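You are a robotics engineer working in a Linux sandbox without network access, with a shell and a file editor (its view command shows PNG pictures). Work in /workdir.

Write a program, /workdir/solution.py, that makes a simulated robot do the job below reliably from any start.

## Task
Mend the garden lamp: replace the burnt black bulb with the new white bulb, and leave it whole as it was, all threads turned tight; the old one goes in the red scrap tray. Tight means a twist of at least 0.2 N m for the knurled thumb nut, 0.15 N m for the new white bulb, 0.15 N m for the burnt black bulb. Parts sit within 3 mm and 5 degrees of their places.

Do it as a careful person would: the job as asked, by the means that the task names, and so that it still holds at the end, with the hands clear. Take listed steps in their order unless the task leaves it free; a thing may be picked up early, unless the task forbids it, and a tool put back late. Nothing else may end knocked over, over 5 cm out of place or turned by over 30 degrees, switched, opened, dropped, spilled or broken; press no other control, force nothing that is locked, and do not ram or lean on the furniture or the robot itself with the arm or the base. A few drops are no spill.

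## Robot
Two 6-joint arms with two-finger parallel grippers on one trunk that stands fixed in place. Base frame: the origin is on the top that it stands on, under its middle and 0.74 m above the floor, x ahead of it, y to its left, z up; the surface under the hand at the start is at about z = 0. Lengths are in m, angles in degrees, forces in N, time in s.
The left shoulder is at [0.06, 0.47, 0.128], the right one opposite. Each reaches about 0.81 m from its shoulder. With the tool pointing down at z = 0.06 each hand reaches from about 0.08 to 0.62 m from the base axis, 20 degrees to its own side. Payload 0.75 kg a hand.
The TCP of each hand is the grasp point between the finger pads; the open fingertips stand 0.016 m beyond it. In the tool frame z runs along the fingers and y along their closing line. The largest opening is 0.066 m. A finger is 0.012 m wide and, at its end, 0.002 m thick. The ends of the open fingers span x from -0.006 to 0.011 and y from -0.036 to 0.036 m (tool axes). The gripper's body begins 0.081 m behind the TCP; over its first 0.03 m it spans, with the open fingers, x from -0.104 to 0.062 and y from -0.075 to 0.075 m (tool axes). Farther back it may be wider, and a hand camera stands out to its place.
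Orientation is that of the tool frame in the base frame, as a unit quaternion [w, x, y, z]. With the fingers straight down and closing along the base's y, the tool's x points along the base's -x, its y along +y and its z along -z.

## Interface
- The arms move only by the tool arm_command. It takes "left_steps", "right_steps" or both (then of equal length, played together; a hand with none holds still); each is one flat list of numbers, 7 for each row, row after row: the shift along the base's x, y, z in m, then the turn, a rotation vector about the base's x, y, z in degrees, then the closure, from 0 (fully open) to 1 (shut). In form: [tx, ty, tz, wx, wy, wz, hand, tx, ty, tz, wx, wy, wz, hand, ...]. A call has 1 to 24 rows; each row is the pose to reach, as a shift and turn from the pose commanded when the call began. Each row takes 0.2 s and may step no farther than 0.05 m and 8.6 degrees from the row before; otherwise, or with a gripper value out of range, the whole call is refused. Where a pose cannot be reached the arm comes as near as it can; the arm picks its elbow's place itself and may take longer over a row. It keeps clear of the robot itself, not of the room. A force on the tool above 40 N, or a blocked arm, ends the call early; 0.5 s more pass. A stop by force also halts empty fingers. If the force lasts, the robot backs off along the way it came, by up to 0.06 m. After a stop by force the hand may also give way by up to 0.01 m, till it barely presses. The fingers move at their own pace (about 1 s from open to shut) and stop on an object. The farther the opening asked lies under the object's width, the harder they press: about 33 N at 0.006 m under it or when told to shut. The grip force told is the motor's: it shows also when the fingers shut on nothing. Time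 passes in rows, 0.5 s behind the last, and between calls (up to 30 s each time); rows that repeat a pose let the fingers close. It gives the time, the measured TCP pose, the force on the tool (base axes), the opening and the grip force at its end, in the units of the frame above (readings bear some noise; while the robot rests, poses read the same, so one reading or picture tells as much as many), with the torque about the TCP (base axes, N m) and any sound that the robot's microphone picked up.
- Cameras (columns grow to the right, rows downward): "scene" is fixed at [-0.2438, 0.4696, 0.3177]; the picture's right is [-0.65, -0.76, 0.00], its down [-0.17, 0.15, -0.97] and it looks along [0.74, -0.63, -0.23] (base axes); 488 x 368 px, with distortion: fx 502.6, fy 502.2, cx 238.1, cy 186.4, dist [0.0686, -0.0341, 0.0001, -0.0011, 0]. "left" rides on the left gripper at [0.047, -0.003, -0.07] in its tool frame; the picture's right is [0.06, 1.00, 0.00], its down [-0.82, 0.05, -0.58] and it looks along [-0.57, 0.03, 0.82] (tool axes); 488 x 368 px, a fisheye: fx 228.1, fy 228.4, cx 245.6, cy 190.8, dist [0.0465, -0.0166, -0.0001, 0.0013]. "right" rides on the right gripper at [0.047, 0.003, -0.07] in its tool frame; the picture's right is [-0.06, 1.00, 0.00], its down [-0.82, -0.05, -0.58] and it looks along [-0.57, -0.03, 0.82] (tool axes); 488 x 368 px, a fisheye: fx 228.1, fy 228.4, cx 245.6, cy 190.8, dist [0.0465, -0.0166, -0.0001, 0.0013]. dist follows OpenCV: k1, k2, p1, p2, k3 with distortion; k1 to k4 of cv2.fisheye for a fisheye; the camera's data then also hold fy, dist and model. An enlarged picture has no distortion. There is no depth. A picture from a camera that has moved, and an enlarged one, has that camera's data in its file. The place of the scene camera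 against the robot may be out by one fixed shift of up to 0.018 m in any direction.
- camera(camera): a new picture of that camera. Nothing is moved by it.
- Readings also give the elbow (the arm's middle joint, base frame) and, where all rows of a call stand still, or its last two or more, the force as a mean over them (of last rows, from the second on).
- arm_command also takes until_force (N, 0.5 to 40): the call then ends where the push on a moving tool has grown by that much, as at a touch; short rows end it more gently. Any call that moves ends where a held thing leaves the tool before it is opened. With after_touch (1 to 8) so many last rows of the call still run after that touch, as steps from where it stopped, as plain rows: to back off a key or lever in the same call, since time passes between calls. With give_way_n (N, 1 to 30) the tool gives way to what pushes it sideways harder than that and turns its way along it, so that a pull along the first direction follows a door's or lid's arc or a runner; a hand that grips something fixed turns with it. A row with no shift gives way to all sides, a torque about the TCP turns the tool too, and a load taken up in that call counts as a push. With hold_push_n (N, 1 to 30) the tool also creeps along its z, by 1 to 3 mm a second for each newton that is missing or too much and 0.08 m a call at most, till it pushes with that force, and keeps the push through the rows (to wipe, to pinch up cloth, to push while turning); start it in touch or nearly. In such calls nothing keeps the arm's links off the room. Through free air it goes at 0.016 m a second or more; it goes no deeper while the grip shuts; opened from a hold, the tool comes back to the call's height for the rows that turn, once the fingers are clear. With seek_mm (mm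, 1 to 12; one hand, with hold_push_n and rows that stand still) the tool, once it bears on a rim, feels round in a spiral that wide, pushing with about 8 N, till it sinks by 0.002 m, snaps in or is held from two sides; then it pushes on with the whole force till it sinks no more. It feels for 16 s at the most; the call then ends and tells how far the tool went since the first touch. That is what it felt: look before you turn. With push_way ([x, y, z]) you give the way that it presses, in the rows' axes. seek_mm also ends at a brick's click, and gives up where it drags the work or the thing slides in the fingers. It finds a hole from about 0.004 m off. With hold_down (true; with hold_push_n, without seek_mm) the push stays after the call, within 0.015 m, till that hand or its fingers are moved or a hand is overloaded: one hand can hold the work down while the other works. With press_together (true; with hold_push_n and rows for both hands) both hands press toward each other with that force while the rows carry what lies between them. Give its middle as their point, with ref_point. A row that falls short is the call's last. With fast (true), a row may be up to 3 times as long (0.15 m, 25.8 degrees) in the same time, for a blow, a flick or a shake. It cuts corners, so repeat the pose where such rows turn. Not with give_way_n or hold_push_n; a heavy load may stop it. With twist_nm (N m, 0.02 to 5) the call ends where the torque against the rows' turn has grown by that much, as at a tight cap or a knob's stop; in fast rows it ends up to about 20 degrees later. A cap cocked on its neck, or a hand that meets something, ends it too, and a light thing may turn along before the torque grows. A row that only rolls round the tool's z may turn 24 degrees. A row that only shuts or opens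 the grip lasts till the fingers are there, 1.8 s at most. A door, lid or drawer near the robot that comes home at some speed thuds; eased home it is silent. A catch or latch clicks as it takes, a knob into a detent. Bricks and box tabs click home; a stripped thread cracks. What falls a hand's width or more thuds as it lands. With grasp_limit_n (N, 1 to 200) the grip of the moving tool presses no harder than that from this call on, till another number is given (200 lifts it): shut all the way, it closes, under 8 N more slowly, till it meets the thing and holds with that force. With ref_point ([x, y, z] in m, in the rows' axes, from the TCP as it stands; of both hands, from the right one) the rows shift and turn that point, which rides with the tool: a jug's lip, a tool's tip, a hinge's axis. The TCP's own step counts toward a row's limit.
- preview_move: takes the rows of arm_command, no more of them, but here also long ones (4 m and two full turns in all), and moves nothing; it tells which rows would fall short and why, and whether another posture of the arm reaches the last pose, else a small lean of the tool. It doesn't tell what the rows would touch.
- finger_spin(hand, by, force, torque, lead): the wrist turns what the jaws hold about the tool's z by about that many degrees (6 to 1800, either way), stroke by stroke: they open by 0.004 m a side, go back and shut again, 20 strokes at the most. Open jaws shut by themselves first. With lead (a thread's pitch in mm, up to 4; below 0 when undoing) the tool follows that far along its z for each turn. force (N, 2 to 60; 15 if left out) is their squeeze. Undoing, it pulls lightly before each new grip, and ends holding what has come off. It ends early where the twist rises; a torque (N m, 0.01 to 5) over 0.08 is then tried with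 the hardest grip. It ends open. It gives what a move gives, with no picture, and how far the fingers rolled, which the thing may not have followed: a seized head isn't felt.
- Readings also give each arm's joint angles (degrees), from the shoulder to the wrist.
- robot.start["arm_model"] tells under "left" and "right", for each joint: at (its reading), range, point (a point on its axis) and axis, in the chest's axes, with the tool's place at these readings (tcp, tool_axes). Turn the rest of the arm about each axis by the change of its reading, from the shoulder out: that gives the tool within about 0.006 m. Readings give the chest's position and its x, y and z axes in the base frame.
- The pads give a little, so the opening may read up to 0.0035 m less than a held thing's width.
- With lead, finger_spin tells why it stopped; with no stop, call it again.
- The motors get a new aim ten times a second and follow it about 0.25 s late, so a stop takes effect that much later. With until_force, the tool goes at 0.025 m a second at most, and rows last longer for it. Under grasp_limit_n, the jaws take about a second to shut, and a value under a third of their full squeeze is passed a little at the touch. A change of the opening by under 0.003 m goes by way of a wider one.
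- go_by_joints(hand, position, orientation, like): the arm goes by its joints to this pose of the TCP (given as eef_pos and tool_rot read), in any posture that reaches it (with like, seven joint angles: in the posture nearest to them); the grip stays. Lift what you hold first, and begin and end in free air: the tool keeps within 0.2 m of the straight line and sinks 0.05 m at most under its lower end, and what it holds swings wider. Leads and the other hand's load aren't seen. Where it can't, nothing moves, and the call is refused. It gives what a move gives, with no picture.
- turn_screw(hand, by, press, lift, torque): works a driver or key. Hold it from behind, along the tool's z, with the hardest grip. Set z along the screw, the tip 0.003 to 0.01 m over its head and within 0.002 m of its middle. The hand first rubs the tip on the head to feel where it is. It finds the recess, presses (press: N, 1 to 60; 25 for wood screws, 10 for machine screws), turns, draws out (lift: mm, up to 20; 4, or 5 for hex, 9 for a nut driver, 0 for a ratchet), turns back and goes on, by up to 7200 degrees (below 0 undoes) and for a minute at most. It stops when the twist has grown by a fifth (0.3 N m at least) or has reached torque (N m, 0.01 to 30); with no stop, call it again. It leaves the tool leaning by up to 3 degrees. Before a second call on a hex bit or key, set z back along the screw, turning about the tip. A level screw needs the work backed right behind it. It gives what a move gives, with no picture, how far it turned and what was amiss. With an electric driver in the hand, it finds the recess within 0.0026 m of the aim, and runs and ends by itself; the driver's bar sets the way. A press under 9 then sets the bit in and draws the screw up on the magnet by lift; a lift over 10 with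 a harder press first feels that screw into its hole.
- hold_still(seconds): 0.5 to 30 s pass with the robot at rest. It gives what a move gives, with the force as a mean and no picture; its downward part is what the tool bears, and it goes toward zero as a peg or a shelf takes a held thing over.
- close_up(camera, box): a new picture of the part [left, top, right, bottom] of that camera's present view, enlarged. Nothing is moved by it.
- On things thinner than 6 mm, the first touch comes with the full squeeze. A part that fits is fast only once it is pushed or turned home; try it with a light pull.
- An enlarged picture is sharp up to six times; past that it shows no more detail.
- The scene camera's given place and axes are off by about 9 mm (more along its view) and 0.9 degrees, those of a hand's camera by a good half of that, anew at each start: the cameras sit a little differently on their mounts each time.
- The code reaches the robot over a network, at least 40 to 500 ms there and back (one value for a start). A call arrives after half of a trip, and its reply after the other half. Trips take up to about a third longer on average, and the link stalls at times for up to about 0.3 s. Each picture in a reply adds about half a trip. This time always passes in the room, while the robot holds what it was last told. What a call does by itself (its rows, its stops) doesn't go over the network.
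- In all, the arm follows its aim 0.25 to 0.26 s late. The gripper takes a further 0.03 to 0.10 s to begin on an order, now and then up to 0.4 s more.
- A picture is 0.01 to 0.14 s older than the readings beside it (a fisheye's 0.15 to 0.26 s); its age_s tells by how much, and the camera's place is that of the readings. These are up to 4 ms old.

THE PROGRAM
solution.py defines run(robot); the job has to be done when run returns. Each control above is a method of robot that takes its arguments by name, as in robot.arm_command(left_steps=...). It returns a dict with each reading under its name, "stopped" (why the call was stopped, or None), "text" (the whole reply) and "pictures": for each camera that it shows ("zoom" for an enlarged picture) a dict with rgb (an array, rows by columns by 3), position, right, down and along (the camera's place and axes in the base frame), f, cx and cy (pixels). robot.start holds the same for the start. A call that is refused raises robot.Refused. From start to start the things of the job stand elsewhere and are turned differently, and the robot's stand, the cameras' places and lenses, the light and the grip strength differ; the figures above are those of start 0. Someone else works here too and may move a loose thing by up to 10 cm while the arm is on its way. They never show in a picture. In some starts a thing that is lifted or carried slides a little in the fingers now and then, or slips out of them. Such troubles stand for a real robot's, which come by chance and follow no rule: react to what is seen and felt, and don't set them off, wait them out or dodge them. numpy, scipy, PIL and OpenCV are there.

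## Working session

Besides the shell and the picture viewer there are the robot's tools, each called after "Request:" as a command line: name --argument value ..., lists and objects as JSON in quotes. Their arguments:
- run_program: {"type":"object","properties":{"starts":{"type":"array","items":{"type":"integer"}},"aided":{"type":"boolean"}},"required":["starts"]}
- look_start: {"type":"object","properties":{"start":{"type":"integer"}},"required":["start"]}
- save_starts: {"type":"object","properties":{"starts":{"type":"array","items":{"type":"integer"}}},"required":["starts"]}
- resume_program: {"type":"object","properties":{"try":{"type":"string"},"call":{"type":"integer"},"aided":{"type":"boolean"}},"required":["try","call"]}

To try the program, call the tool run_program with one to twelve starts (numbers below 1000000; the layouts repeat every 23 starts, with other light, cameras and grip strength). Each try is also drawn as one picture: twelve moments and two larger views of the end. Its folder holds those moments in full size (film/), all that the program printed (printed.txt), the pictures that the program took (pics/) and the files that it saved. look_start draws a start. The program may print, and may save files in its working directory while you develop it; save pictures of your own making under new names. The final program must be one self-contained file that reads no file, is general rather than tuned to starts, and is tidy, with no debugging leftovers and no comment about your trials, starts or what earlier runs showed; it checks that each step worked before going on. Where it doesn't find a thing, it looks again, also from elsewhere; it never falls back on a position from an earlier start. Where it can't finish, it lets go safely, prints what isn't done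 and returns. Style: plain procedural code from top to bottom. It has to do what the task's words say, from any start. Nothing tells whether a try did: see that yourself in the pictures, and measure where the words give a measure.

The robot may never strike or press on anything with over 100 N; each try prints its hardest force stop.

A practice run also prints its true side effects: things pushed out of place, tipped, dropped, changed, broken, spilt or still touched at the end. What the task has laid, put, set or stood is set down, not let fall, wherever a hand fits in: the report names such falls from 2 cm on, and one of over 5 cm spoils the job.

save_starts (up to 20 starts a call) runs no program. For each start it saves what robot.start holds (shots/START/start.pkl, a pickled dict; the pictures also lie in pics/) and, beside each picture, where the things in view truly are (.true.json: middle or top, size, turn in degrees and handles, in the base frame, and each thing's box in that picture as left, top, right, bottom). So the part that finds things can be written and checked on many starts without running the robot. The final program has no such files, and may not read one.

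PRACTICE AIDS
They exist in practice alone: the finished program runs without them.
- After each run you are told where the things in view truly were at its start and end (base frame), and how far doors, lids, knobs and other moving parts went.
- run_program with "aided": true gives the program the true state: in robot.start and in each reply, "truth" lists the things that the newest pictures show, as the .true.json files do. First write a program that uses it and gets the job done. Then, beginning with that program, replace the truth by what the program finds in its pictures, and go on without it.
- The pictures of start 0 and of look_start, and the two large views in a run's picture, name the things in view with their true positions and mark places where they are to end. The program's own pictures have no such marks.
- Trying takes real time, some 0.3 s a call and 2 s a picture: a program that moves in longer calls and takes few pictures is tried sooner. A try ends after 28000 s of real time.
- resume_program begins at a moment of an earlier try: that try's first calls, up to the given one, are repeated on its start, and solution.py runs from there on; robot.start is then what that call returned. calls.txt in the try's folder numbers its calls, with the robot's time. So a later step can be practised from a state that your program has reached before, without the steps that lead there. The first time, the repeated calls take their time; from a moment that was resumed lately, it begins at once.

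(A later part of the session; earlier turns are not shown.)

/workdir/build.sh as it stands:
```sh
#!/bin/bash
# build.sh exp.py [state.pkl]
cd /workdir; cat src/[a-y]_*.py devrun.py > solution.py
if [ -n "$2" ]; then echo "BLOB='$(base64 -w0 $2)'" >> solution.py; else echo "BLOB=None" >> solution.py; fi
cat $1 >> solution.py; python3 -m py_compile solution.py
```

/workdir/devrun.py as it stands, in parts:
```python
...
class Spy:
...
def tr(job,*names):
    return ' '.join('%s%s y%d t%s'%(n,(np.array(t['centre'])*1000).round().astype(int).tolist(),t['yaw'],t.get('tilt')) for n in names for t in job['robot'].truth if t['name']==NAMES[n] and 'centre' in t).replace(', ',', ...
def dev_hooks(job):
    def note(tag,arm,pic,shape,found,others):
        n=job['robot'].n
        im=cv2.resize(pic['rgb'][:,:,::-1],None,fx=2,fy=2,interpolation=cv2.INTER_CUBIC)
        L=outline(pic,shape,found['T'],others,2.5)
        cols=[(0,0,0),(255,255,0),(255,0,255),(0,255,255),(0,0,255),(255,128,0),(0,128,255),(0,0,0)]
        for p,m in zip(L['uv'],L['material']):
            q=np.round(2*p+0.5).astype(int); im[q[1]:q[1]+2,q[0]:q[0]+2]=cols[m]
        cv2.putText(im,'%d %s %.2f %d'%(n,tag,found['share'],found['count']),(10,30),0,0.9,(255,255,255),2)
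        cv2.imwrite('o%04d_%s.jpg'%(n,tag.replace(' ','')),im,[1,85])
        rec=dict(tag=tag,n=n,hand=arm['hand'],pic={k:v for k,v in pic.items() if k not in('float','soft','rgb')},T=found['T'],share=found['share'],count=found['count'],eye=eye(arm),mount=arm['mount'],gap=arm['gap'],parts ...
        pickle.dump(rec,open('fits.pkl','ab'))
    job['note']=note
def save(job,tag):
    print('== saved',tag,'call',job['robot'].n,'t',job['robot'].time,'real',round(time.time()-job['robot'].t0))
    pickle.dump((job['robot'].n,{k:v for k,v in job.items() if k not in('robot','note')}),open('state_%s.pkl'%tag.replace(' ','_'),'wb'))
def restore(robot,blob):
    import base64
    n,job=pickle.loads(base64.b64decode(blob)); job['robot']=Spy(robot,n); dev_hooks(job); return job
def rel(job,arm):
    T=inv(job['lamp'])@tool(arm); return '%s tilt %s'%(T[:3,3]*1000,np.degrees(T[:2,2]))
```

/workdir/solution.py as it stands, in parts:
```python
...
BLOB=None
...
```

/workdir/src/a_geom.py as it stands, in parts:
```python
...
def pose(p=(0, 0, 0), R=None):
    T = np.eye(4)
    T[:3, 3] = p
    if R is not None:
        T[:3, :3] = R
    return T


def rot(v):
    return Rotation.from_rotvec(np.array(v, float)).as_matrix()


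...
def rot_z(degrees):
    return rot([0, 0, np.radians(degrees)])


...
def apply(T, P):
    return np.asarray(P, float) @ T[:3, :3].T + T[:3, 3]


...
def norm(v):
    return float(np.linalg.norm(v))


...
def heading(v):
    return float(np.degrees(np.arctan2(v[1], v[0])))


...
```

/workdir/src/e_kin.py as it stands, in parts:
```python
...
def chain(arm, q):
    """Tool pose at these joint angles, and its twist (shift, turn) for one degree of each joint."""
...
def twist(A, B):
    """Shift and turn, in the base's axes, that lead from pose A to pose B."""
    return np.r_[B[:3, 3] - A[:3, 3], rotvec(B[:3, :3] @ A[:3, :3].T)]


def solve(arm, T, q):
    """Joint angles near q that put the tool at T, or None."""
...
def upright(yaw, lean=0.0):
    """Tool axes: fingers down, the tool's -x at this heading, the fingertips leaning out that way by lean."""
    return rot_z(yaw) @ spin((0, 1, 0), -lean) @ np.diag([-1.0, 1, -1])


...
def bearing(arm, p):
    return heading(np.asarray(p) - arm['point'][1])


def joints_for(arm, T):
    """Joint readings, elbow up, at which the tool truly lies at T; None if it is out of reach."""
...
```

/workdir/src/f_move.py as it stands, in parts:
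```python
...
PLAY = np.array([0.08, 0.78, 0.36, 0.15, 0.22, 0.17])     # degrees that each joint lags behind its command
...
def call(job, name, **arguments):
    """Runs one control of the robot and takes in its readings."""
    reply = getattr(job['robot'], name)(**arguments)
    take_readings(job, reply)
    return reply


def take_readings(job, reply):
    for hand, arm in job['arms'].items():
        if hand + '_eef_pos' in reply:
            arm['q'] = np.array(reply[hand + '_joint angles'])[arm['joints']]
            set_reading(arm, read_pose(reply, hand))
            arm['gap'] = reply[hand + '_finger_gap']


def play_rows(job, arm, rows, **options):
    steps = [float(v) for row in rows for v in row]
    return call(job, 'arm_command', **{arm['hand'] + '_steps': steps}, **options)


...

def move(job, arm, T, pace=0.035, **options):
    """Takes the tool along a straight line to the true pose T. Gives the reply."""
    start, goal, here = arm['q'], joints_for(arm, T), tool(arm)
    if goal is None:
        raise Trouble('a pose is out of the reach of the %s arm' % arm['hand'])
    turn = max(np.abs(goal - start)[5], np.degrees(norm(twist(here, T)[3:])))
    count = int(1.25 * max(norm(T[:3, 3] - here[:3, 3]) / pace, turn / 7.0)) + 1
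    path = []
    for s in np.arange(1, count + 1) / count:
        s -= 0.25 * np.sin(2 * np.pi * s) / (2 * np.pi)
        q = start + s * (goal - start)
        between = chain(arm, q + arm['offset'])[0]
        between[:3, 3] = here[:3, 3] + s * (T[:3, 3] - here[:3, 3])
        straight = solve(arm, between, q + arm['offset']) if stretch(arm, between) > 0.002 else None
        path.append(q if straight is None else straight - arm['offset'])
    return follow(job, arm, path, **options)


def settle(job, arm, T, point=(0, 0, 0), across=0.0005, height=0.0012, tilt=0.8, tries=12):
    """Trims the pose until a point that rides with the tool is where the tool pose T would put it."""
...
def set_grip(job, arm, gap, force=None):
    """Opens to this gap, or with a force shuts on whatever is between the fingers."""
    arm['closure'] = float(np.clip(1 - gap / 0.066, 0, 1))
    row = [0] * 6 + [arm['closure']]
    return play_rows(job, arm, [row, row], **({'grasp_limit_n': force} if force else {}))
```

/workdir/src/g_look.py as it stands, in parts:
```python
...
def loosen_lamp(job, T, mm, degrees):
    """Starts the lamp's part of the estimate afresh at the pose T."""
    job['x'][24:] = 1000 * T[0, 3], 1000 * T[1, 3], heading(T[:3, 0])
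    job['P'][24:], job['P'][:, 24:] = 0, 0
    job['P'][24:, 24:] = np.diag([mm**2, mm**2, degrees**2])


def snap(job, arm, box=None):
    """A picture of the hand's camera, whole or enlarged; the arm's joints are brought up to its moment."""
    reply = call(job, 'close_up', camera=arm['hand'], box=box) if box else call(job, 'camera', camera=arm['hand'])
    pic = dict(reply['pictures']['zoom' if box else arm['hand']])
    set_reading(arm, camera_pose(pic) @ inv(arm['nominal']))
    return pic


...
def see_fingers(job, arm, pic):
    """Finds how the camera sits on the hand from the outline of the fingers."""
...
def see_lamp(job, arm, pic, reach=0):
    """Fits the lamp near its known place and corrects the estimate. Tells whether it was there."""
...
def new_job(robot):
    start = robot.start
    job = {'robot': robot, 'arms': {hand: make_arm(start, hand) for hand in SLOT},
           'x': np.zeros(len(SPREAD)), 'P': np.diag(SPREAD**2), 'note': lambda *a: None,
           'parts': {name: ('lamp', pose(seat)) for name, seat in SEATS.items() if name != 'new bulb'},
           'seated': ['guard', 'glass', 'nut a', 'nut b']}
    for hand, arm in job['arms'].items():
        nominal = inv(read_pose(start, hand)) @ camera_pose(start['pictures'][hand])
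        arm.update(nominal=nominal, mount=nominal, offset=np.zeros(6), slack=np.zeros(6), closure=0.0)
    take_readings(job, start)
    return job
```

View /workdir/start0/pics/000_scene.png

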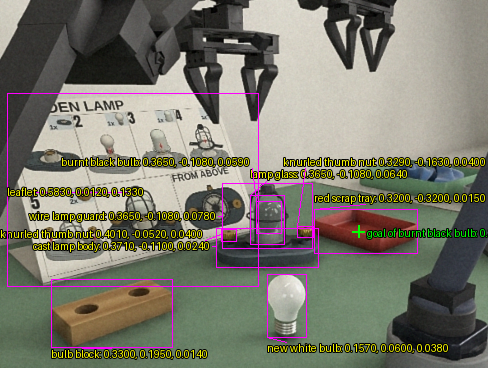

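```bash
cd /workdir && cat layouts.txt | head -40; cat runs/008_start0/printed.txt | head -60; ls runs runs/008_start0; cat dev.py ba.py mont.py truth.py
```

```text
START 0 [0.2872, 0.0243, 0.2596] [0.2802, -0.2168, 0.3241] [0.0001, -0.0001, 0.128] [-0.2438  0.4696  0.3177] [ 0.7419 -0.63   -0.2293] [0.06, 0.47, 0.0]
    ('blue cartridge fuse', (0.38, 0.372, 0.03)) [0.021, 0.022, 0.05] -90.0 0 -l-
    ('bulb block', (0.33, 0.195, 0.014)) [0.136, 0.06, 0.027] -90.0 0 slr
    ('burnt black bulb', (0.365, -0.108, 0.059)) [0.044, 0.045, 0.076] -123.0 0 slr
    ('cast lamp body', (0.371, -0.11, 0.024)) [0.174, 0.109, 0.047] -123.0 0 slr
    ('knurled thumb nut', (0.329, -0.163, 0.04)) [0.026, 0.026, 0.015] -123.0 0 slr
    ('knurled thumb nut', (0.401, -0.052, 0.04)) [0.026, 0.026, 0.015] -123.0 0 sl-
    ('lamp glass', (0.365, -0.108, 0.064)) [0.068, 0.067, 0.087] -123.0 0 slr
    ('leaflet', (0.583, 0.012, 0.133)) [0.42, 0.193, 0.265] -92.0 0 slr
    ('new white bulb', (0.157, 0.06, 0.038)) [0.044, 0.045, 0.076] -25.0 0 slr
    ('red scrap tray', (0.32, -0.32, 0.015)) [0.13, 0.15, 0.03] -90.0 0 slr
    ('wire lamp guard', (0.365, -0.108, 0.078)) [0.153, 0.08, 0.098] -123.0 0 slr
START 1 [0.3445, 0.0757, 0.2412] [0.2988, -0.188, 0.2655] [0.0001, 0.0001, 0.1281] [-0.3435  0.3621  0.4948] [ 0.7331 -0.5365 -0.418 ] [0.06, 0.47, 0.0]
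    ('blue cartridge fuse', (0.38, 0.372, 0.03)) [0.021, 0.022, 0.05] -90.0 0 -lr
    ('bulb block', (0.33, 0.195, 0.014)) [0.136, 0.06, 0.027] -90.0 0 slr
    ('burnt black bulb', (0.232, -0.012, 0.059)) [0.044, 0.045, 0.076] -114.0 0 slr
    ('cast lamp body', (0.238, -0.014, 0.024)) [0.174, 0.109, 0.047] -114.0 0 slr
    ('fuse rack', (0.38, 0.454, 0.015)) [0.228, 0.06, 0.03] -90.0 0 -lr
    ('green cartridge fuse', (0.38, 0.413, 0.03)) [0.021, 0.022, 0.05] -90.0 0 -lr
    ('grey cartridge fuse', (0.38, 0.454, 0.03)) [0.021, 0.022, 0.05] -90.0 0 -lr
    ('knurled thumb nut', (0.205, -0.072, 0.04)) [0.026, 0.026, 0.015] -114.0 0 slr
    ('knurled thumb nut', (0.259, 0.048, 0.04)) [0.026, 0.026, 0.015] -114.0 0 slr
    ('lamp glass', (0.232, -0.012, 0.064)) [0.068, 0.067, 0.087] -114.0 0 slr
    ('leaflet', (0.579, 0.054, 0.133)) [0.42, 0.193, 0.265] -83.0 0 slr
    ('new white bulb', (0.405, -0.007, 0.038)) [0.044, 0.045, 0.076] -73.0 0 slr
    ('porcelain screw cap', (0.293, 0.443, 0.019)) [0.034, 0.034, 0.038] -90.0 0 -lr
    ('red scrap tray', (0.32, -0.32, 0.015)) [0.13, 0.15, 0.03] -90.0 0 slr
    ('wire lamp guard', (0.232, -0.012, 0.078)) [0.153, 0.08, 0.098] -114.0 0 slr
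START 2 [0.2885, -0.0016, 0.2158] [0.3474, -0.3339, 0.2531] [0.0002, -0.0001, 0.1279] [-0.484   0.6508  0.3425] [ 0.6677 -0.7298 -0.1468] [0.06, 0.47, 0.0]
    ('blue cartridge fuse', (0.38, 0.372, 0.03)) [0.021, 0.022, 0.05] -90.0 0 -l-
    ('bulb block', (0.33, 0.195, 0.014)) [0.136, 0.06, 0.027] -90.0 0 slr
    ('burnt black bulb', (0.228, -0.082, 0.059)) [0.044, 0.045, 0.076] -84.0 0 slr
    ('cast lamp body', (0.234, -0.081, 0.024)) [0.174, 0.109, 0.047] -84.0 0 slr
    ('knurled thumb nut', (0.221, -0.017, 0.04)) [0.026, 0.026, 0.015] -84.0 0 slr
    ('knurled thumb nut', (0.234, -0.148, 0.04)) [0.026, 0.026, 0.015] -84.0 0 slr
    ('lamp glass', (0.228, -0.082, 0.064)) [0.068, 0.067, 0.087] -84.0 0 slr
    ('leaflet', (0.552, -0.102, 0.133)) [0.42, 0.193, 0.265] -83.0 0 slr
    ('new white bulb', (0.362, -0.05, 0.038)) [0.044, 0.045, 0.076] -39.0 0 slr
    ('red scrap tray', (0.32, -0.32, 0.015)) [0.13, 0.15, 0.03] -90.0 0 slr
    ('wire lamp guard', (0.228, -0.082, 0.078)) [0.153, 0.08, 0.098] -84.0 0 slr
True [-0.8 -0.3 -0.   6.3  0.3 -0.7 -0.1 -0.  -0.   1.  -0.4  1.7] [ 361.2  -99.2 -125.6]
True [-0.9 -0.  -0.3  6.4  0.6 -0.9 -0.1 -0.1 -0.   1.  -0.4  1.7] [ 359.6  -94.8 -125.2]
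True [-1.   0.2 -0.6  6.4  0.8 -1.6 -0.  -0.   0.   1.1 -0.3  1.7] [ 359.4  -95.4 -124.8]
True [-1.  -0.1 -0.2  6.4  0.7 -1.7 -0.   0.   0.1  1.  -0.3  1.7] [ 362.6 -100.6 -124.8]
[69.   5.  80.2] tilt [ 0.3 -0.1]
[67.3 -1.8 71.3] tilt [0.5 0.1]
False 13 [67.8  0.5 68.6] tilt [ 0.4 -0.2]
[64.9  1.7 68.5] tilt [ 0.5 -0.2]
[63.6 -0.7 56.8] tilt [-0.5 -0.1]
True 7 [66.2  0.1 55.4] tilt [0.2 0.1]
[67.1  0.5 55.8] tilt [0.  0.1]
== saved atnut call 35 t 40.8 real 57
body[371,-110,24] y-123 t0 nut[401,-52,40] y-123 t0 nut[329,-163,40] y-123 t0
   #36 finger_spin: fingers rolled: -40.0 | strokes: 1 
47.4 [ 52.   17.4 100.6  -6.   62.  -42.9] 0.0385 [68.  -5.1 56.3] tilt [ 0.5 -0.4] [-8.9, -5.8, 8.4] [0.2, -0.55, 0.0]
body[371,-110,24] y-123 t0 nut[401,-52,40] y-123 t0 nut[330,-163,41] y-83 t0
   #38 finger_spin: fingers rolled: -40.0 | strokes: 2 
69.5 [  50.1   16.3  101.6   -7.3   62.1 -112.4] 0.0569 [73.8 12.3 60.2] tilt [0.4 0.7] [-6.5, -12.0, 11.2] [0.68, -0.56, -0.02]
body[375,-107,24] y-122 t0 nut[404,-48,40] y-122 t0 nut[333,-160,41] y-45 t0
   #40 finger_spin: fingers rolled: -40.0 | strokes: 1 
77.0 [  51.3   16.3  101.6   -6.4   60.3 -153.4] 0.0389 [72.7 -0.9 59.3] tilt [-1.3  0.2] [0.7, 4.0, 1.0] [0.18, -0.11, 0.03]
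body[374,-108,24] y-122 t0 nut[403,-49,40] y-122 t0 nut[333,-161,41] y13 t0
   #42 finger_spin: stopped: the force on the tool changed by as much as was asked; the commanded pose is now the measured one | fingers rolled: 0.0 | strokes: 0 STOP the force on the tool changed by as much
107.2 [ 51.5  15.3  97.6  -6.   67.  -90.9] 0.0654 [70.2 -2.7 85.7] tilt [ 0.3 -0.4] [-4.0, -3.5, -0.7] [0.26, -0.15, 0.02]
body[376,-106,24] y-122 t0 nut[404,-47,40] y-122 t0 nut[335,-160,41] y14 t0
   #44 finger_spin: fingers rolled: 0.0 | strokes: 0 | stopped: the jaws are shut, and hold nothing STOP the jaws are shut, and hold nothing
112.7 [ 51.5  15.3  97.4  -6.   67.1 -90.6] 0.0 [71.6 -3.7 86.5] tilt [ 0.1 -0.3] [-3.6, -2.4, -0.1] [0.04, -0.03, 0.0]
body[376,-106,24] y-122 t0 nut[404,-47,40] y-122 t0 nut[335,-160,41] y14 t0
   #46 finger_spin: fingers rolled: 0.0 | strokes: 0 | stopped: the jaws are shut, and hold nothing STOP the jaws are shut, and hold nothing
115.2 [ 51.4  15.3  97.3  -6.   67.1 -90.6] 0.0 [71.4 -3.3 86.2] tilt [ 0.1 -0.4] [-3.3, -2.7, -1.1] [0.01, 0.05, -0.01]
body[376,-106,24] y-122 t0 nut[404,-47,40] y-122 t0 nut[335,-160,41] y14 t0
runs:
003_start0
004_start0
005_start0
006_start1
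006_start24
007_start11
007_start19
007_start2
008_start0

runs/008_start0:
calls.txt
film
film.png
fits.pkl
o0003_lamp.jpg
o0005_lamp.jpg
o0008_lamp.jpg
o0010_lamp.jpg
o0013_lamp.jpg
o0027_lamp.jpg
o0035_lamp.jpg
o0037_lamp.jpg
o0039_lamp.jpg
o0041_lamp.jpg
o0043_lamp.jpg
o0045_lamp.jpg
o0047_lamp.jpg
pics
printed.txt
solution.py
state_atnut.pkl
import glob,pickle,numpy as np,cv2
for f in sorted(glob.glob('/workdir/src/[a-y]_*.py')): exec(compile(open(f).read(),f,'exec'),globals())
from mont import mont
def draw(pic,items,scale=2,crop=None):
    im=cv2.resize(pic['rgb'][:,:,::-1],None,fx=scale,fy=scale,interpolation=cv2.INTER_CUBIC)
    cols=[(0,0,0),(255,255,0),(255,0,255),(0,255,255),(0,0,255),(255,128,0),(0,128,255),(0,0,0)]
    allp=[]
    for mesh,T,others in items:
        L=outline(pic,mesh,T,others,2.0 if scale>1.5 else 3)
        for p,m in zip(L['uv'],L['material']):
            q=np.round((p+0.5)*scale-0.5).astype(int); im[q[1],q[0]]=cols[m]; im[q[1],q[0]+1]=cols[m]; allp.append(q)
    if crop and allp:
        a=np.maximum(np.min(allp,0)-crop,0); b=np.max(allp,0)+crop
        im=im[a[1]:b[1],a[0]:b[0]]
    return im
def tool_of(r,h):
    q=r[h+'_tool_rot']; return pose(r[h+'_eef_pos'],Rotation.from_quat([q[1],q[2],q[3],q[0]]).as_matrix())
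from dev import *
def bundle(views,build,p,free,iters=5,widths=(2,1.5,1,0.8,0.7),sig=3.0,verbose=True):
    """views: dict(pic,T,kind,others[,sigma]); build(p,view)->mesh"""
    p=dict(p); p0=dict(p)
    for it in range(iters):
        w=widths[min(it,len(widths)-1)]
        H=np.eye(len(free))/sig**2; g=-np.array([p[k]-p0[k] for k in free])/sig**2; keep=[]; rs=[]; cache={}
        for v in views:
            key=v.get('kind')
            if key not in cache:
                m=build(p,v); cache[key]=(m,[(build(dict(p,**{k:p[k]+0.01}),v)['points']-m['points'])/0.01 for k in free])
            m,dV=cache[key]; pic=v['pic']; others=v.get('others',[])
            ws=w*max(1,pic['f']/np.linalg.norm(v['T'][:3,3])/2500)
            v.update(fit(pic,m,v['T'],others,v.get('sigma',[10]*3+[30]*3),(ws,),v.get('prior')))
            T=v['T']; L=outline(pic,m,T,others)
            if len(L['P'])<12: continue
            off,wt=edge_peaks(pic,L,2.5*ws+2)
            near=wt*np.exp(-0.5*(off/ws)**2); tot=near.sum(1); aim=(near*off).sum(1)/(tot+1e-9); tr=tot/(tot+0.25)/(4*ws**2)
            J=jacobian(pic,T,L)
            S=np.zeros((len(aim),len(free)))
            for i,d in enumerate(dV):
                dP=d[L['edge'][:,0]]*(1-L['t'])+d[L['edge'][:,1]]*L['t']
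                S[:,i]=np.sum((project(pic,apply(T,L['P']+dP*0.01))-L['uv'])*L['normal'],1)/0.01
            sg=v.get('sigma',[10]*3+[30]*3)
            A=J.T@(J*tr[:,None])+np.diag(1/np.r_[np.radians(sg[:3]),np.array(sg[3:])/1000]**2); B=J.T@(S*tr[:,None]); Ai=np.linalg.inv(A)
            H+=S.T@(S*tr[:,None])-B.T@Ai@B; g+=S.T@(tr*aim)
            keep.append((v,Ai@B)); rs.append(np.sqrt((tr*aim**2).sum()/tr.sum()))
        d=np.linalg.solve(H,g)
        for k,x in zip(free,d): p[k]+=x
        for v,G in keep: v['T']=nudged(v['T'],-G@d)
        if verbose: print(it,'rms',np.mean(rs).round(3),'share',np.mean([v['share'] for v in views]).round(3),'step',np.abs(d).max().round(2))
    sd=np.sqrt(np.diag(np.linalg.inv(H)))
    print(' '.join('%s=%.2f(%.2f)'%(k,p[k],s) for k,s in zip(free,sd)))
    return p
def loadpic(path):
    import json
    d={k:(np.array(v) if isinstance(v,list) else v) for k,v in json.load(open(path+'.json')).items()}
    d['rgb']=cv2.imread(path+'.png')[:,:,::-1].copy(); return d
import sys,cv2,numpy as np
def mont(files,out,cols=3,w=488,h=None,label=True):
    ims=[]
    for f in files:
        im=cv2.imread(f) if isinstance(f,str) else f
        s=w/im.shape[1]
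        if h: s=min(s,h/im.shape[0])
        im=cv2.resize(im,None,fx=s,fy=s,interpolation=cv2.INTER_AREA if s<1 else cv2.INTER_CUBIC)
        if label and isinstance(f,str): cv2.putText(im,f.split('/')[-1][:-4],(4,14),0,0.45,(0,255,255),1)
        ims.append(im)
    H=max(i.shape[0] for i in ims)
    ims=[cv2.copyMakeBorder(i,0,H-i.shape[0],0,w-i.shape[1],0) for i in ims]
    while len(ims)%cols: ims.append(np.zeros_like(ims[0]))
    cv2.imwrite(out,np.vstack([np.hstack(ims[i:i+cols]) for i in range(0,len(ims),cols)]))
if __name__=='__main__':
    mont(sys.argv[4:],sys.argv[1],int(sys.argv[2]),int(sys.argv[3]))
import json,pickle
def things(s):
    seen={}
    for c in ['scene','left','right']:
        for t in json.load(open(f'shots/{s}/pics/000_{c}.true.json'))['things']:
            if 'top' in t: continue
            k=(t['name'],tuple(t.get('centre',t.get('top'))))
            seen.setdefault(k,dict(t,cams=''))
            if 'box' in t: seen[k]['cams']+=c[0]
    out={}
    for (n,c),t in seen.items(): out.setdefault(n,[]).append(t)
    return out
```

```bash
cd /workdir && cut -c1-220 runs/008_start0/calls.txt | head -20; cat t7.py | head -60; ls runs/005_start0 runs/006_start1 | head -30; python3 - <<'E'
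import pickle
for s in range(0,26,3):
    d=pickle.load(open(f'/workdir/shots/{s}/start.pkl','rb'))
    print(s,d['left_eef_pos'],d['left_tool_rot'],d['right_eef_pos'],d['right_tool_rot'])
E
```

```text
1 2.9 s arm_command
2 5.3 s arm_command
3 5.4 s camera
4 9.0 s arm_command
5 9.2 s camera
6 14.5 s arm_command
7 16.0 s arm_command
8 16.1 s camera
9 19.6 s arm_command
10 19.7 s camera
11 21.4 s arm_command
12 22.7 s arm_command
13 22.8 s camera
14 24.0 s arm_command
15 24.8 s arm_command
16 25.6 s arm_command
17 26.4 s arm_command
18 27.4 s arm_command
19 28.2 s arm_command
20 29.0 s arm_command
from dev import *
np.set_printoptions(suppress=True,precision=2,linewidth=160)
class Rb: pass
import time
ok=0
for s in range(26):
    r=Rb(); r.start=pickle.load(open(f'shots/{s}/start.pkl','rb')); job=new_job(r)
    o=[]
    for h,arm in job['arms'].items():
        o.append(see_fingers(job,arm,r.start['pictures'][h]))
    print(s,o,job['x'][6:12],job['x'][18:24]); ok=ok+job['x']/26
print(ok)
for s in (1,):
    r=Rb(); r.start=pickle.load(open(f'shots/{s}/start.pkl','rb')); job=new_job(r)
    for h,arm in job['arms'].items(): see_fingers(job,arm,r.start['pictures'][h])
    job['lamp']=pose([0.24,-0.02,0],rot_z(-110)); loosen_lamp(job,job['lamp'],30,10)
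    D=pickle.load(open(f'd6_{s}.pkl','rb'))
    for i in (0,16,2,6,23,34,50,36,40,57,17,20,26):
        d=D[i]; take_readings(job,d['read']); arm=job['arms'][d['cam']]; t=time.time()
        o=see_lamp(job,arm,d['pic'],40 if i in(0,34) else 0)
        print(i,o,job['x'][SLOT[d['cam']]:][:12],job['x'][24:],(job['lamp']-lamp_of(job['x']))[:3,3]*1000,round(time.time()-t,2))
runs/005_start0:
calls.txt
data.pkl
film
film.png
pics
printed.txt
solution.py

runs/006_start1:
calls.txt
data.pkl
film
film.png
pics
printed.txt
solution.py
0 [0.2872, 0.0243, 0.2596] [-0.004, 0.003, 1.0, 0.007] [0.2802, -0.2168, 0.3241] [-0.003, 0.002, 1.0, -0.006]
3 [0.2882, 0.0073, 0.2156] [-0.003, 0.003, 1.0, 0.008] [0.3138, -0.3511, 0.2451] [-0.006, -0.001, 1.0, -0.002]
6 [0.2882, 0.0053, 0.2153] [-0.003, 0.003, 1.0, 0.009] [0.3214, -0.3435, 0.3188] [-0.005, -0.001, 1.0, -0.003]
9 [0.3963, 0.4708, 0.2689] [-0.007, 0.0, 1.0, 0.0] [0.3579, -0.3272, 0.2745] [-0.004, -0.001, 1.0, -0.004]
12 [0.3508, 0.0334, 0.2157] [-0.004, 0.003, 1.0, 0.007] [0.3621, -0.3591, 0.2822] [-0.006, -0.001, 1.0, -0.003]
15 [0.3955, 0.4693, 0.2031] [-0.007, 0.0, 1.0, 0.001] [0.3102, -0.4255, 0.3425] [-0.005, 0.001, 1.0, -0.002]
18 [0.3711, 0.1896, 0.217] [-0.006, 0.003, 1.0, 0.004] [0.3241, -0.1383, 0.2169] [-0.005, -0.003, 1.0, -0.006]
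21 [0.2877, 0.0201, 0.216] [-0.003, 0.003, 1.0, 0.007] [0.3183, -0.2706, 0.2861] [-0.005, -0.001, 1.0, -0.004]
24 [0.3489, 0.0517, 0.2157] [-0.004, 0.003, 1.0, 0.007] [0.4037, -0.282, 0.2179] [-0.006, -0.002, 1.0, -0.004]
```

```bash
cd /workdir && python3 - <<'E'
import re
s=open('src/f_move.py').read()
old=s[s.index('def play_rows'):s.index('def move(')]
new='''def set_aim(arm, T):
    """Notes the pose that the arm is commanded to, and the joint angles for it."""
    q = solve(arm, T, arm['q'])
    arm['aim'], arm['command'] = T, arm['q'].copy() if q is None else q


def play_rows(job, arm, rows, **options):
    reply = call(job, 'arm_command', **{arm['hand'] + '_steps': [float(v) for row in rows for v in row]}, **options)
    if 'commanded pose is now the measured' in reply['text']:
        set_aim(arm, chain(arm, arm['q'])[0])
        arm['slack'] = np.zeros(6)
    else:
        last = np.array(rows[-1], float)
        set_aim(arm, pose(arm['aim'][:3, 3] + last[:3], rot(np.radians(last[3:6])) @ arm['aim'][:3, :3]))
    return reply


def jump(job, arm, q):
    """Goes through free air by the joints, after which the commanded pose is known exactly."""
    T = chain(arm, q)[0]
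    x, y, z, w = Rotation.from_matrix(T[:3, :3]).as_quat()
    like = np.zeros(7)
    like[arm['joints']] = q
    before = arm['q'].copy()
    call(job, 'go_by_joints', hand=arm['hand'], position=T[:3, 3].tolist(), orientation=[w, x, y, z], like=like.tolist())
    set_aim(arm, T)
    arm['slack'] = np.sign(arm['q'] - before) * PLAY


def follow(job, arm, path, **options):
    """Plays a path of joint angles, leading each joint by its play. Gives the last reply."""
    for first in range(0, len(path), 22):
        before, lead = arm['q'].copy(), arm['slack'].copy()
        sag, last = arm['command'] - before - lead, arm['aim']
        rows, previous = [], before if first == 0 else path[first - 1]
        for q in path[first:first + 22]:
            change = q - previous
            lead = np.where(np.abs(change) > 0.03, np.sign(change) * np.maximum(PLAY, np.sign(change) * lead), lead)
            previous, aim = q, chain(arm, q + lead + sag)[0]
            step = twist(last, aim)
            parts = int(max(norm(step[:3]) / 0.049, norm(step[3:]) / np.radians(8.5))) + 1
            for k in range(1, parts + 1):
                between = pose(last[:3, 3] + step[:3] * k / parts, rot(step[3:] * k / parts) @ last[:3, :3])
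                row = twist(arm['aim'], between)
                rows.append([*row[:3], *np.degrees(row[3:]), arm['closure']])
            last = aim
        reply = play_rows(job, arm, rows[:24], **options)
        job['log'](arm, before, previous)
        if reply['stopped']:
            break
        went = (arm['q'] - before) * np.sign(lead) > 0.08
        arm['slack'] = np.where(went, np.sign(lead) * PLAY, np.clip(previous + lead - arm['q'], -2 * PLAY, 2 * PLAY))
    return reply


def roll_rows(arm, plan):
    """Rows that only roll the wrist and work the grip, from (angle, closure) pairs; the angles count from now."""
    rows, now = [], 0.0
    for angle, closure in plan:
        parts = int(abs(angle - now) / 23.5) + 1
        rows += [[0, 0, 0, *(arm['aim'][:3, 2] * (now + (angle - now) * k / parts)), closure] for k in range(1, parts + 1)]
        now, arm['closure'] = angle, closure
    return rows


'''
s=s.replace(old,new)
open('src/f_move.py','w').write(s)
s=open('src/g_look.py').read()
s=s.replace("'note': lambda *a: None,","'note': lambda *a: None, 'log': lambda *a: None,")
s=s.replace("    take_readings(job, start)\n","    take_readings(job, start)\n    for arm in job['arms'].values():\n        set_aim(arm, chain(arm, arm['q'])[0])\n")
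open('src/g_look.py','w').write(s)
s=open('devrun.py').read()
s=s.replace("    job['note']=note\n","""    job['note']=note
    def log(arm,before,goal): pickle.dump((job['robot'].n,arm['hand'],before.copy(),goal.copy(),arm['q'].copy(),arm['command'].copy()),open('moves.pkl','ab'))
    job['log']=log
""").replace("not in('robot','note')","not in('robot','note','log')")
open('devrun.py','w').write(s)
E
cat > exp.py <<'E'
def run(robot):
    robot=Spy(robot); job=new_job(robot); dev_hooks(job)
    for h,arm in job['arms'].items(): see_fingers(job,arm,robot.start['pictures'][h])
    t=[t for t in robot.truth if t['name']=='lamp glass'][0]
    job['lamp']=pose(t['centre'][:2]+[0],rot_z(t['yaw'])); loosen_lamp(job,job['lamp'],15,5)
    A=job['arms']['right']; B=job['arms']['left']; c=job['lamp'][:3,3]; up=np.array([0,0,1.])
    jump(job,B,joints_for(B,pose([0.3,0.3,0.22],upright(0)))); print('lagB',B['command']-B['q'],robot.time)
    az=bearing(A,c)
    for i,(y,b,z) in enumerate(((0,0.06,0.22),(70,0.02,0.17),(-70,0.02,0.17),(0,0.12,0.12))):
        T=pose(c+z*up-b*rot_z(az)[:,0],upright(az+y))
        if i==0: jump(job,A,joints_for(A,T))
        else: move(job,A,T)
        print('lag',np.round(A['command']-A['q'],2).tolist(),robot.time)
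        print(see_lamp(job,A,snap(job,A),40 if i==0 else 0),job['x'][12:24],job['x'][24:])
        if i==0:
            for e in (8,4,2,1,0.5,0):
                z=rot([np.radians(e),0,0])@A['aim'][:3,2]
                try:
                    play_rows(job,A,[[0,0,0,*(z*20),0],[0]*7]); print('ok',e); break
                except robot.Refused as x: print('refused',e); robot.n+=0
    yaw=heading(-job['lamp'][:3,0])
    def aim(z): return pose(apply(job['lamp'],(0.066,0,z)),upright(yaw))
    set_grip(job,A,0.038)
    move(job,A,aim(0.085)); see_lamp(job,A,snap(job,A)); print(rel(job,A))
    n=robot.n; move(job,A,aim(0.070)); print(rel(job,A)); print(settle(job,A,aim(0.07),(0,0,0.012)),robot.n-n,rel(job,A))
    see_lamp(job,A,snap(job,A)); print(rel(job,A))
    n=robot.n; move(job,A,aim(0.055),pace=0.006); print(rel(job,A)); print(settle(job,A,aim(0.055),(0,0,0.012)),robot.n-n,rel(job,A))
    see_lamp(job,A,snap(job,A)); print(rel(job,A))
    save(job,'atnut')
    print(tr(job,'body','nut'))
    op=1-0.034/0.066
    play_rows(job,A,roll_rows(A,[(25,op)]))
    for k in range(8):
        r=play_rows(job,A,roll_rows(A,[(0,1),(-50,1),(-50,op),(0,op)]*3),grasp_limit_n=15)
        print(r['time'],A['q'],A['gap'],rel(job,A),r['right_force'],r['right_torque'])
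        see_lamp(job,A,snap(job,A)); print(rel(job,A),tr(job,'body','nut'))
E
./build.sh exp.py
```

```text
(no output)
```

Request:
run_program --starts '[0]' --aided true

```text
start 0: the program ran to its end; ended at 110 s after 49 calls; force stops 0; side effects: none; picture: runs/009_start0/film.png
truly, at the start (base frame, m): cast lamp body middle [0.371, -0.11, 0.024], turned -123.0 degrees; lamp glass middle [0.365, -0.108, 0.064], turned -123.0 degrees; wire lamp guard middle [0.365, -0.108, 0.078], turned -123.0 degrees; new white bulb middle [0.157, 0.06, 0.038], turned -25.0 degrees; knurled thumb nut middle [0.401, -0.052, 0.04], turned -123.0 degrees; knurled thumb nut middle [0.329, -0.163, 0.04], turned -123.0 degrees; burnt black bulb middle [0.365, -0.108, 0.059], turned -123.0 degrees; red scrap tray top [0.32, -0.32, 0.004], turned -90.0 degrees; bulb block middle [0.33, 0.195, 0.014], turned -90.0 degrees; leaflet middle [0.583, 0.012, 0.133], turned -92.0 degrees; red scrap tray middle [0.32, -0.32, 0.015], turned -90.0 degrees; blue cartridge fuse middle [0.38, 0.372, 0.03], turned -90.0 degrees
truly, at the end (base frame, m): cast lamp body middle [0.371, -0.11, 0.024], turned -123.0 degrees; lamp glass middle [0.365, -0.108, 0.064], turned -123.0 degrees; wire lamp guard middle [0.365, -0.108, 0.078], turned -123.0 degrees; new white bulb middle [0.157, 0.06, 0.038], turned -25.0 degrees; knurled thumb nut middle [0.401, -0.052, 0.04], turned -123.0 degrees; knurled thumb nut middle [0.329, -0.163, 0.043], turned 116.0 degrees; burnt black bulb middle [0.365, -0.108, 0.059], turned -123.0 degrees; red scrap tray top [0.32, -0.32, 0.004], turned -90.0 degrees; red scrap tray middle [0.32, -0.32, 0.015], turned -90.0 degrees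; blue cartridge fuse middle [0.38, 0.372, 0.03], turned -90.0 degrees; green cartridge fuse middle [0.38, 0.413, 0.03], turned -90.0 degrees; bulb block middle [0.33, 0.195, 0.014], turned -90.0 degrees; porcelain screw cap middle [0.293, 0.443, 0.019], turned -90.0 degrees; grey cartridge fuse middle [0.38, 0.454, 0.03], turned -90.0 degrees; fuse rack middle [0.38, 0.454, 0.015], turned -90.0 degrees; porcelain screw cap middle [0.225, 0.477, 0.019], turned -90.0 degrees
6]
lag [-0.01, -0.57, 0.05, -0.02, -0.17, 0.34] 15.3
True [-0.9  0.2 -0.5  6.3  0.8 -1.6 -0.2  0.1 -0.   1.1 -0.3  1.7] [ 359.3  -95.6 -125. ]
lag [-0.0, -1.45, 0.17, -0.06, -0.47, -0.14] 18.9
True [-0.9 -0.  -0.2  6.2  0.7 -1.6 -0.2  0.1 -0.   1.  -0.3  1.7] [ 362.  -100.3 -124.5]
[71.2  3.6 80.8] tilt [0.4 0.3]
[66.5 -0.6 70. ] tilt [0. 0.]
False 13 [65.8  1.7 70.6] tilt [-0.   0.2]
[62.9  2.6 69.5] tilt [-0.1  0.1]
[65.6 -1.3 53.8] tilt [-0.2 -0.3]
True 3 [65.9  0.1 54.7] tilt [0.1 0.2]
[66.2  0.2 55.5] tilt [0.  0.1]
== saved atnut call 32 t 36.4 real 54
body[371,-110,24] y-123 t0 nut[401,-52,40] y-123 t0 nut[329,-163,40] y-123 t0
46.6 [ 51.6  17.7 100.6  -6.6  60.9  21.2] 0.034 [64.4 -0.4 54.9] tilt [-0.3  0.3] [-3.7, -6.0, -0.9] [0.13, -0.18, 0.06]
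[64.3 -0.2 55. ] tilt [-0.2  0.4] body[371,-110,24] y-123 t0 nut[401,-52,40] y-123 t0 nut[329,-163,41] y4 t0
55.4 [ 51.6  17.8 100.5  -6.7  61.   21.3] 0.0339 [64.2  0.2 54.9] tilt [-0.2  0.4] [-0.8, -1.4, 0.0] [-0.06, -0.03, 0.02]
[64.4  0.  54.9] tilt [-0.3  0.5] body[371,-110,24] y-123 t0 nut[401,-52,40] y-123 t0 nut[329,-163,41] y115 t0
64.5 [ 51.7  17.8 100.4  -6.5  61.1  21.4] 0.0338 [64.2 -0.8 55. ] tilt [-0.3  0.3] [-1.8, -1.8, -0.7] [0.16, -0.04, 0.01]
[64. -1. 55.] tilt [-0.4  0.3] body[371,-110,24] y-123 t0 nut[401,-52,40] y-123 t0 nut[329,-163,41] y-129 t0
73.7 [ 51.7  17.8 100.4  -6.7  61.1  21.5] 0.0343 [64.2 -1.2 54.7] tilt [-0.3  0.5] [-2.4, -2.4, 1.1] [-0.13, 0.05, -0.01]
[64.2 -0.9 54.8] tilt [-0.4  0.5] body[371,-110,24] y-123 t0 nut[401,-52,40] y-123 t0 nut[329,-163,42] y-4 t0
82.7 [ 51.7  17.8 100.5  -6.7  60.9  21.6] 0.0339 [64.  -0.5 54.3] tilt [-0.4  0.6] [0.2, 1.6, 1.4] [-0.1, 0.06, 0.01]
[63.8  0.  54.8] tilt [-0.5  0.6] body[371,-110,24] y-123 t0 nut[401,-52,40] y-123 t0 nut[329,-163,42] y114 t0
91.2 [ 51.7  17.9 100.5  -6.7  60.8  21.6] 0.0343 [63.7 -0.6 54. ] tilt [-0.5  0.5] [0.8, 1.5, 0.5] [-0.08, -0.01, 0.0]
[63.6 -0.4 54.4] tilt [-0.6  0.5] body[371,-110,24] y-123 t0 nut[401,-52,40] y-123 t0 nut[329,-163,42] y-133 t0
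100.5 [ 51.7  17.8 100.5  -6.7  60.8  21.4] 0.0339 [63.9 -0.7 54.2] tilt [-0.5  0.5] [-1.0, -0.8, 0.1] [0.0, 0.0, -0.01]
[63.9 -0.7 54.5] tilt [-0.5  0.5] body[371,-110,24] y-123 t0 nut[401,-52,40] y-123 t0 nut[329,-163,43] y-1 t0
109.5 [ 51.7  17.9 100.4  -6.7  61.   21.6] 0.0339 [64.  -0.4 54.6] tilt [-0.4  0.5] [0.5, 0.8, -0.4] [-0.13, -0.01, 0.01]
[64.2 -0.5 54.6] tilt [-0.4  0.6] body[371,-110,24] y-123 t0 nut[401,-52,40] y-123 t0 nut[329,-163,43] y116 t0
```

```bash
cd /workdir && head -12 runs/009_start0/printed.txt; tail -4 runs/009_start0/calls.txt; python3 - <<'E'
import pickle,numpy as np
np.set_printoptions(suppress=True,precision=2,linewidth=170)
f=open('/workdir/runs/009_start0/moves.pkl','rb')
while 1:
    try: n,h,b,g,q,c=pickle.load(f)
    except EOFError: break
    print(n,'want',g-b,'got',q-b,'lag',c-q)
E
cat > exp.py <<'E'
def run(robot):
    job=restore(robot,BLOB); robot=job['robot']; robot.n=49; A=job['arms']['right']; take_readings(job,robot.start)
    set_aim(A,A['aim']@pose(R=rot_z(25)))
    op=1-0.034/0.066
    for k in range(14):
        r=play_rows(job,A,roll_rows(A,[(0,1),(-50,1),(-50,1),(-50,op),(0,op)]*3),grasp_limit_n=10)
        print(r['time'],A['q'],A['gap'],r['right_force'],r['right_torque'])
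        see_lamp(job,A,snap(job,A)); print(rel(job,A),tr(job,'nut'))
        save(job,'k%d'%k)
        if r['stopped']: break
E
./build.sh exp.py runs/009_start0/state_atnut.pkl
```

```text
lagB [-0.1 -0.9 -0.1 -0.1 -0.1  0.2] 2.5
lag [0.07, -0.17, -0.13, 0.12, -0.26, -0.12] 4.0
True [-0.8 -0.3 -0.   6.3  0.5 -0.6 -0.1  0.  -0.   1.  -0.4  1.7] [ 361.   -99.4 -125.7]
ok 8
lag [0.23, -0.32, -0.62, -0.12, -0.17, -0.02] 8.6
True [-0.9  0.1 -0.4  6.2  0.7 -0.9 -0.1 -0.1 -0.   1.  -0.4  1.7] [ 359.6  -94.8 -125.6]
lag [-0.01, -0.57, 0.05, -0.02, -0.17, 0.34] 15.3
True [-0.9  0.2 -0.5  6.3  0.8 -1.6 -0.2  0.1 -0.   1.1 -0.3  1.7] [ 359.3  -95.6 -125. ]
lag [-0.0, -1.45, 0.17, -0.06, -0.47, -0.14] 18.9
True [-0.9 -0.  -0.2  6.2  0.7 -1.6 -0.2  0.1 -0.   1.  -0.3  1.7] [ 362.  -100.3 -124.5]
[71.2  3.6 80.8] tilt [0.4 0.3]
[66.5 -0.6 70. ] tilt [0. 0.]
46 100.5 s arm_command
47 100.6 s camera
48 109.5 s arm_command
49 109.7 s camera
5 want [  0.89   7.7   -2.56  -6.44  -6.67 -69.93] got [  0.7    6.95  -2.51  -6.74  -6.93 -70.47] lag [ 0.23 -0.32 -0.62 -0.12 -0.17 -0.02]
7 want [  0.22   0.36   0.27   0.27   0.08 123.8 ] got [  0.4    0.56  -0.19  -0.04   0.17 123.77] lag [ 0.1  -0.5  -0.16  0.06 -0.14  0.38]
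8 want [-0.15 -0.14  0.49  0.34 -0.07 17.09] got [-0.04 -0.07  0.28  0.42 -0.05 17.13] lag [-0.01 -0.57  0.05 -0.02 -0.17  0.34]
10 want [ -0.07 -16.79  33.29  -0.08 -16.51 -69.41] got [ -0.11 -17.47  33.79   0.03 -16.35 -69.29] lag [-0.   -1.45  0.17 -0.06 -0.47 -0.14]
13 want [  0.14  13.6  -11.11  -0.15  -2.34  -5.52] got [  0.23  13.86 -10.44  -0.5   -2.75  -4.96] lag [ 0.08  0.01 -1.4   0.05  0.13 -0.58]
15 want [ 0.4   1.45  0.07  0.36 -1.9  -0.04] got [ 0.49  1.36  0.21  0.32 -1.95 -0.04] lag [ 0.01  0.06 -0.72  0.37  0.26 -0.5 ]
16 want [ 0.    0.    0.   -0.13 -0.12  0.15] got [-0.05  0.06  0.02  0.17 -0.03 -0.12] lag [ 0.06  0.   -0.75 -0.23  0.18  0.1 ]
17 want [ 0.    0.   -0.11 -0.19  0.03  0.17] got [ 0.09  0.16 -0.34 -0.5   0.04  0.56] lag [-0.03 -0.16 -1.21  0.09  0.17 -0.28]
18 want [ 0.    0.    0.    0.08  0.24 -0.15] got [ 0.03  0.08 -0.29  0.24  0.35 -0.36] lag [-0.06 -0.24 -0.92  0.23  0.59 -0.42]
19 want [ 0.    0.    0.13 -0.17  0.09  0.2 ] got [-0.04  0.    0.47 -0.38  0.19  0.14] lag [-0.02 -0.24 -0.54  0.14  0.49 -0.03]
20 want [ 0.    0.   -0.27  0.21 -0.07  0.02] got [ 0.    0.08 -0.77  0.39  0.03  0.05] lag [-0.03 -0.32 -0.76  0.26 -0.05 -0.06]
21 want [ 0.    0.    0.28 -0.12  0.04 -0.02] got [ 0.    0.04  0.25 -0.2   0.43  0.08] lag [-0.03 -0.36 -0.01  0.03  0.1  -0.17]
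22 want [ 0.    0.    0.    0.   -0.22  0.  ] got [ 0.04 -0.03  0.36 -0.07 -0.69  0.12] lag [-0.07 -0.34 -0.37  0.1   0.13 -0.29]
23 want [-0.14 -0.26  0.12  0.33 -0.23 -0.4 ] got [-0.01 -0.58  0.05  0.27 -0.12 -0.82] lag [-0.32 -1.56 -0.3   0.39  0.02 -0.21]
24 want [ 0.    0.    0.42 -0.18 -0.57  0.55] got [-0.02 -0.04  0.14 -0.01 -0.33  0.77] lag [-0.3  -1.53 -0.02 -0.08 -0.23 -0.09]
25 want [-0.12  0.26 -0.04  0.11  0.15 -0.37] got [-0.24  0.33 -0.02  0.42  0.47 -0.69] lag [-0.18 -0.07 -0.77  0.06 -0.11 -0.11]
26 want [ 0.    0.    0.   -0.07 -0.3   0.  ] got [-0.07  0.26 -0.24 -0.16 -0.34 -0.09] lag [-0.11 -0.34 -0.53 -0.16 -0.51 -0.03]
27 want [ 0.14 -0.24  0.18 -0.12  0.04  0.29] got [ 0.02 -0.31  0.11 -0.33  0.12  0.76] lag [ 0.1  -1.83  0.26  0.06 -0.15 -0.16]
29 want [ 0.26  0.71  2.    0.15 -2.63 -0.28] got [ 0.29  0.76  2.18  0.54 -3.04 -0.59] lag [ 0.17 -0.22 -0.01 -0.09 -0.11 -0.12]
30 want [ 0.    0.   -0.23 -0.38  0.45  0.31] got [ 0.05  0.06 -0.23 -0.59  0.68  0.29] lag [ 0.11 -0.27 -0.73 -0.18  0.11  0.24]
31 want [ 0.   0.   0.   0.  -0.2  0. ] got [-0.01 -0.03 -0.02  0.01 -0.21 -0.16] lag [ 0.13 -0.25 -0.7  -0.19 -0.32  0.4 ]
```

Request:
resume_program --try "009_start0" --call 49 --aided true

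```text
start 0: the program crashed; ended at 110 s after 1 calls; force stops 0; side effects: none; picture: runs/010_start0/film.png
truly, at the start (base frame, m): cast lamp body middle [0.371, -0.11, 0.024], turned -123.0 degrees; lamp glass middle [0.365, -0.108, 0.064], turned -123.0 degrees; wire lamp guard middle [0.365, -0.108, 0.078], turned -123.0 degrees; new white bulb middle [0.157, 0.06, 0.038], turned -25.0 degrees; knurled thumb nut middle [0.401, -0.052, 0.04], turned -123.0 degrees; knurled thumb nut middle [0.329, -0.163, 0.04], turned -123.0 degrees; burnt black bulb middle [0.365, -0.108, 0.059], turned -123.0 degrees; red scrap tray top [0.32, -0.32, 0.004], turned -90.0 degrees; bulb block middle [0.33, 0.195, 0.014], turned -90.0 degrees; leaflet middle [0.583, 0.012, 0.133], turned -92.0 degrees; red scrap tray middle [0.32, -0.32, 0.015], turned -90.0 degrees; blue cartridge fuse middle [0.38, 0.372, 0.03], turned -90.0 degrees
truly, at the end (base frame, m): cast lamp body middle [0.371, -0.11, 0.024], turned -123.0 degrees; lamp glass middle [0.365, -0.108, 0.064], turned -123.0 degrees; wire lamp guard middle [0.365, -0.108, 0.078], turned -123.0 degrees; new white bulb middle [0.157, 0.06, 0.038], turned -25.0 degrees; knurled thumb nut middle [0.401, -0.052, 0.04], turned -123.0 degrees; knurled thumb nut middle [0.329, -0.163, 0.043], turned 116.0 degrees; burnt black bulb middle [0.365, -0.108, 0.059], turned -123.0 degrees; red scrap tray top [0.32, -0.32, 0.004], turned -90.0 degrees; red scrap tray middle [0.32, -0.32, 0.015], turned -90.0 degrees; blue cartridge fuse middle [0.38, 0.372, 0.03], turned -90.0 degrees; green cartridge fuse middle [0.38, 0.413, 0.03], turned -90.0 degrees; bulb block middle [0.33, 0.195, 0.014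], turned -90.0 degrees; porcelain screw cap middle [0.293, 0.443, 0.019], turned -90.0 degrees; grey cartridge fuse middle [0.38, 0.454, 0.03], turned -90.0 degrees; fuse rack middle [0.38, 0.454, 0.015], turned -90.0 degrees; porcelain screw cap middle [0.225, 0.477, 0.019], turned -90.0 degrees
Traceback (most recent call last):
  File "solution.py", line 756, in run
    r=play_rows(job,A,roll_rows(A,[(0,1),(-50,1),(-50,1),(-50,op),(0,op)]*3),grasp_limit_n=10)
  File "solution.py", line 471, in play_rows
    reply = call(job, 'arm_command', **{arm['hand'] + '_steps': [float(v) for row in rows for v in row]}, **options)
  File "solution.py", line 451, in call
    reply = getattr(job['robot'], name)(**arguments)
  File "solution.py", line 717, in f
    r=getattr(s.r,name)(**kw); s.n+=1
Refused: steps must be a list of 7 to 168 entries
```

```bash
cd /workdir && sed -i 's/(0,op)\]\*3)/(0,op)]*2)/; s/range(14)/range(20)/' exp.py && ./build.sh exp.py runs/009_start0/state_atnut.pkl
```

```text
(no output)
```

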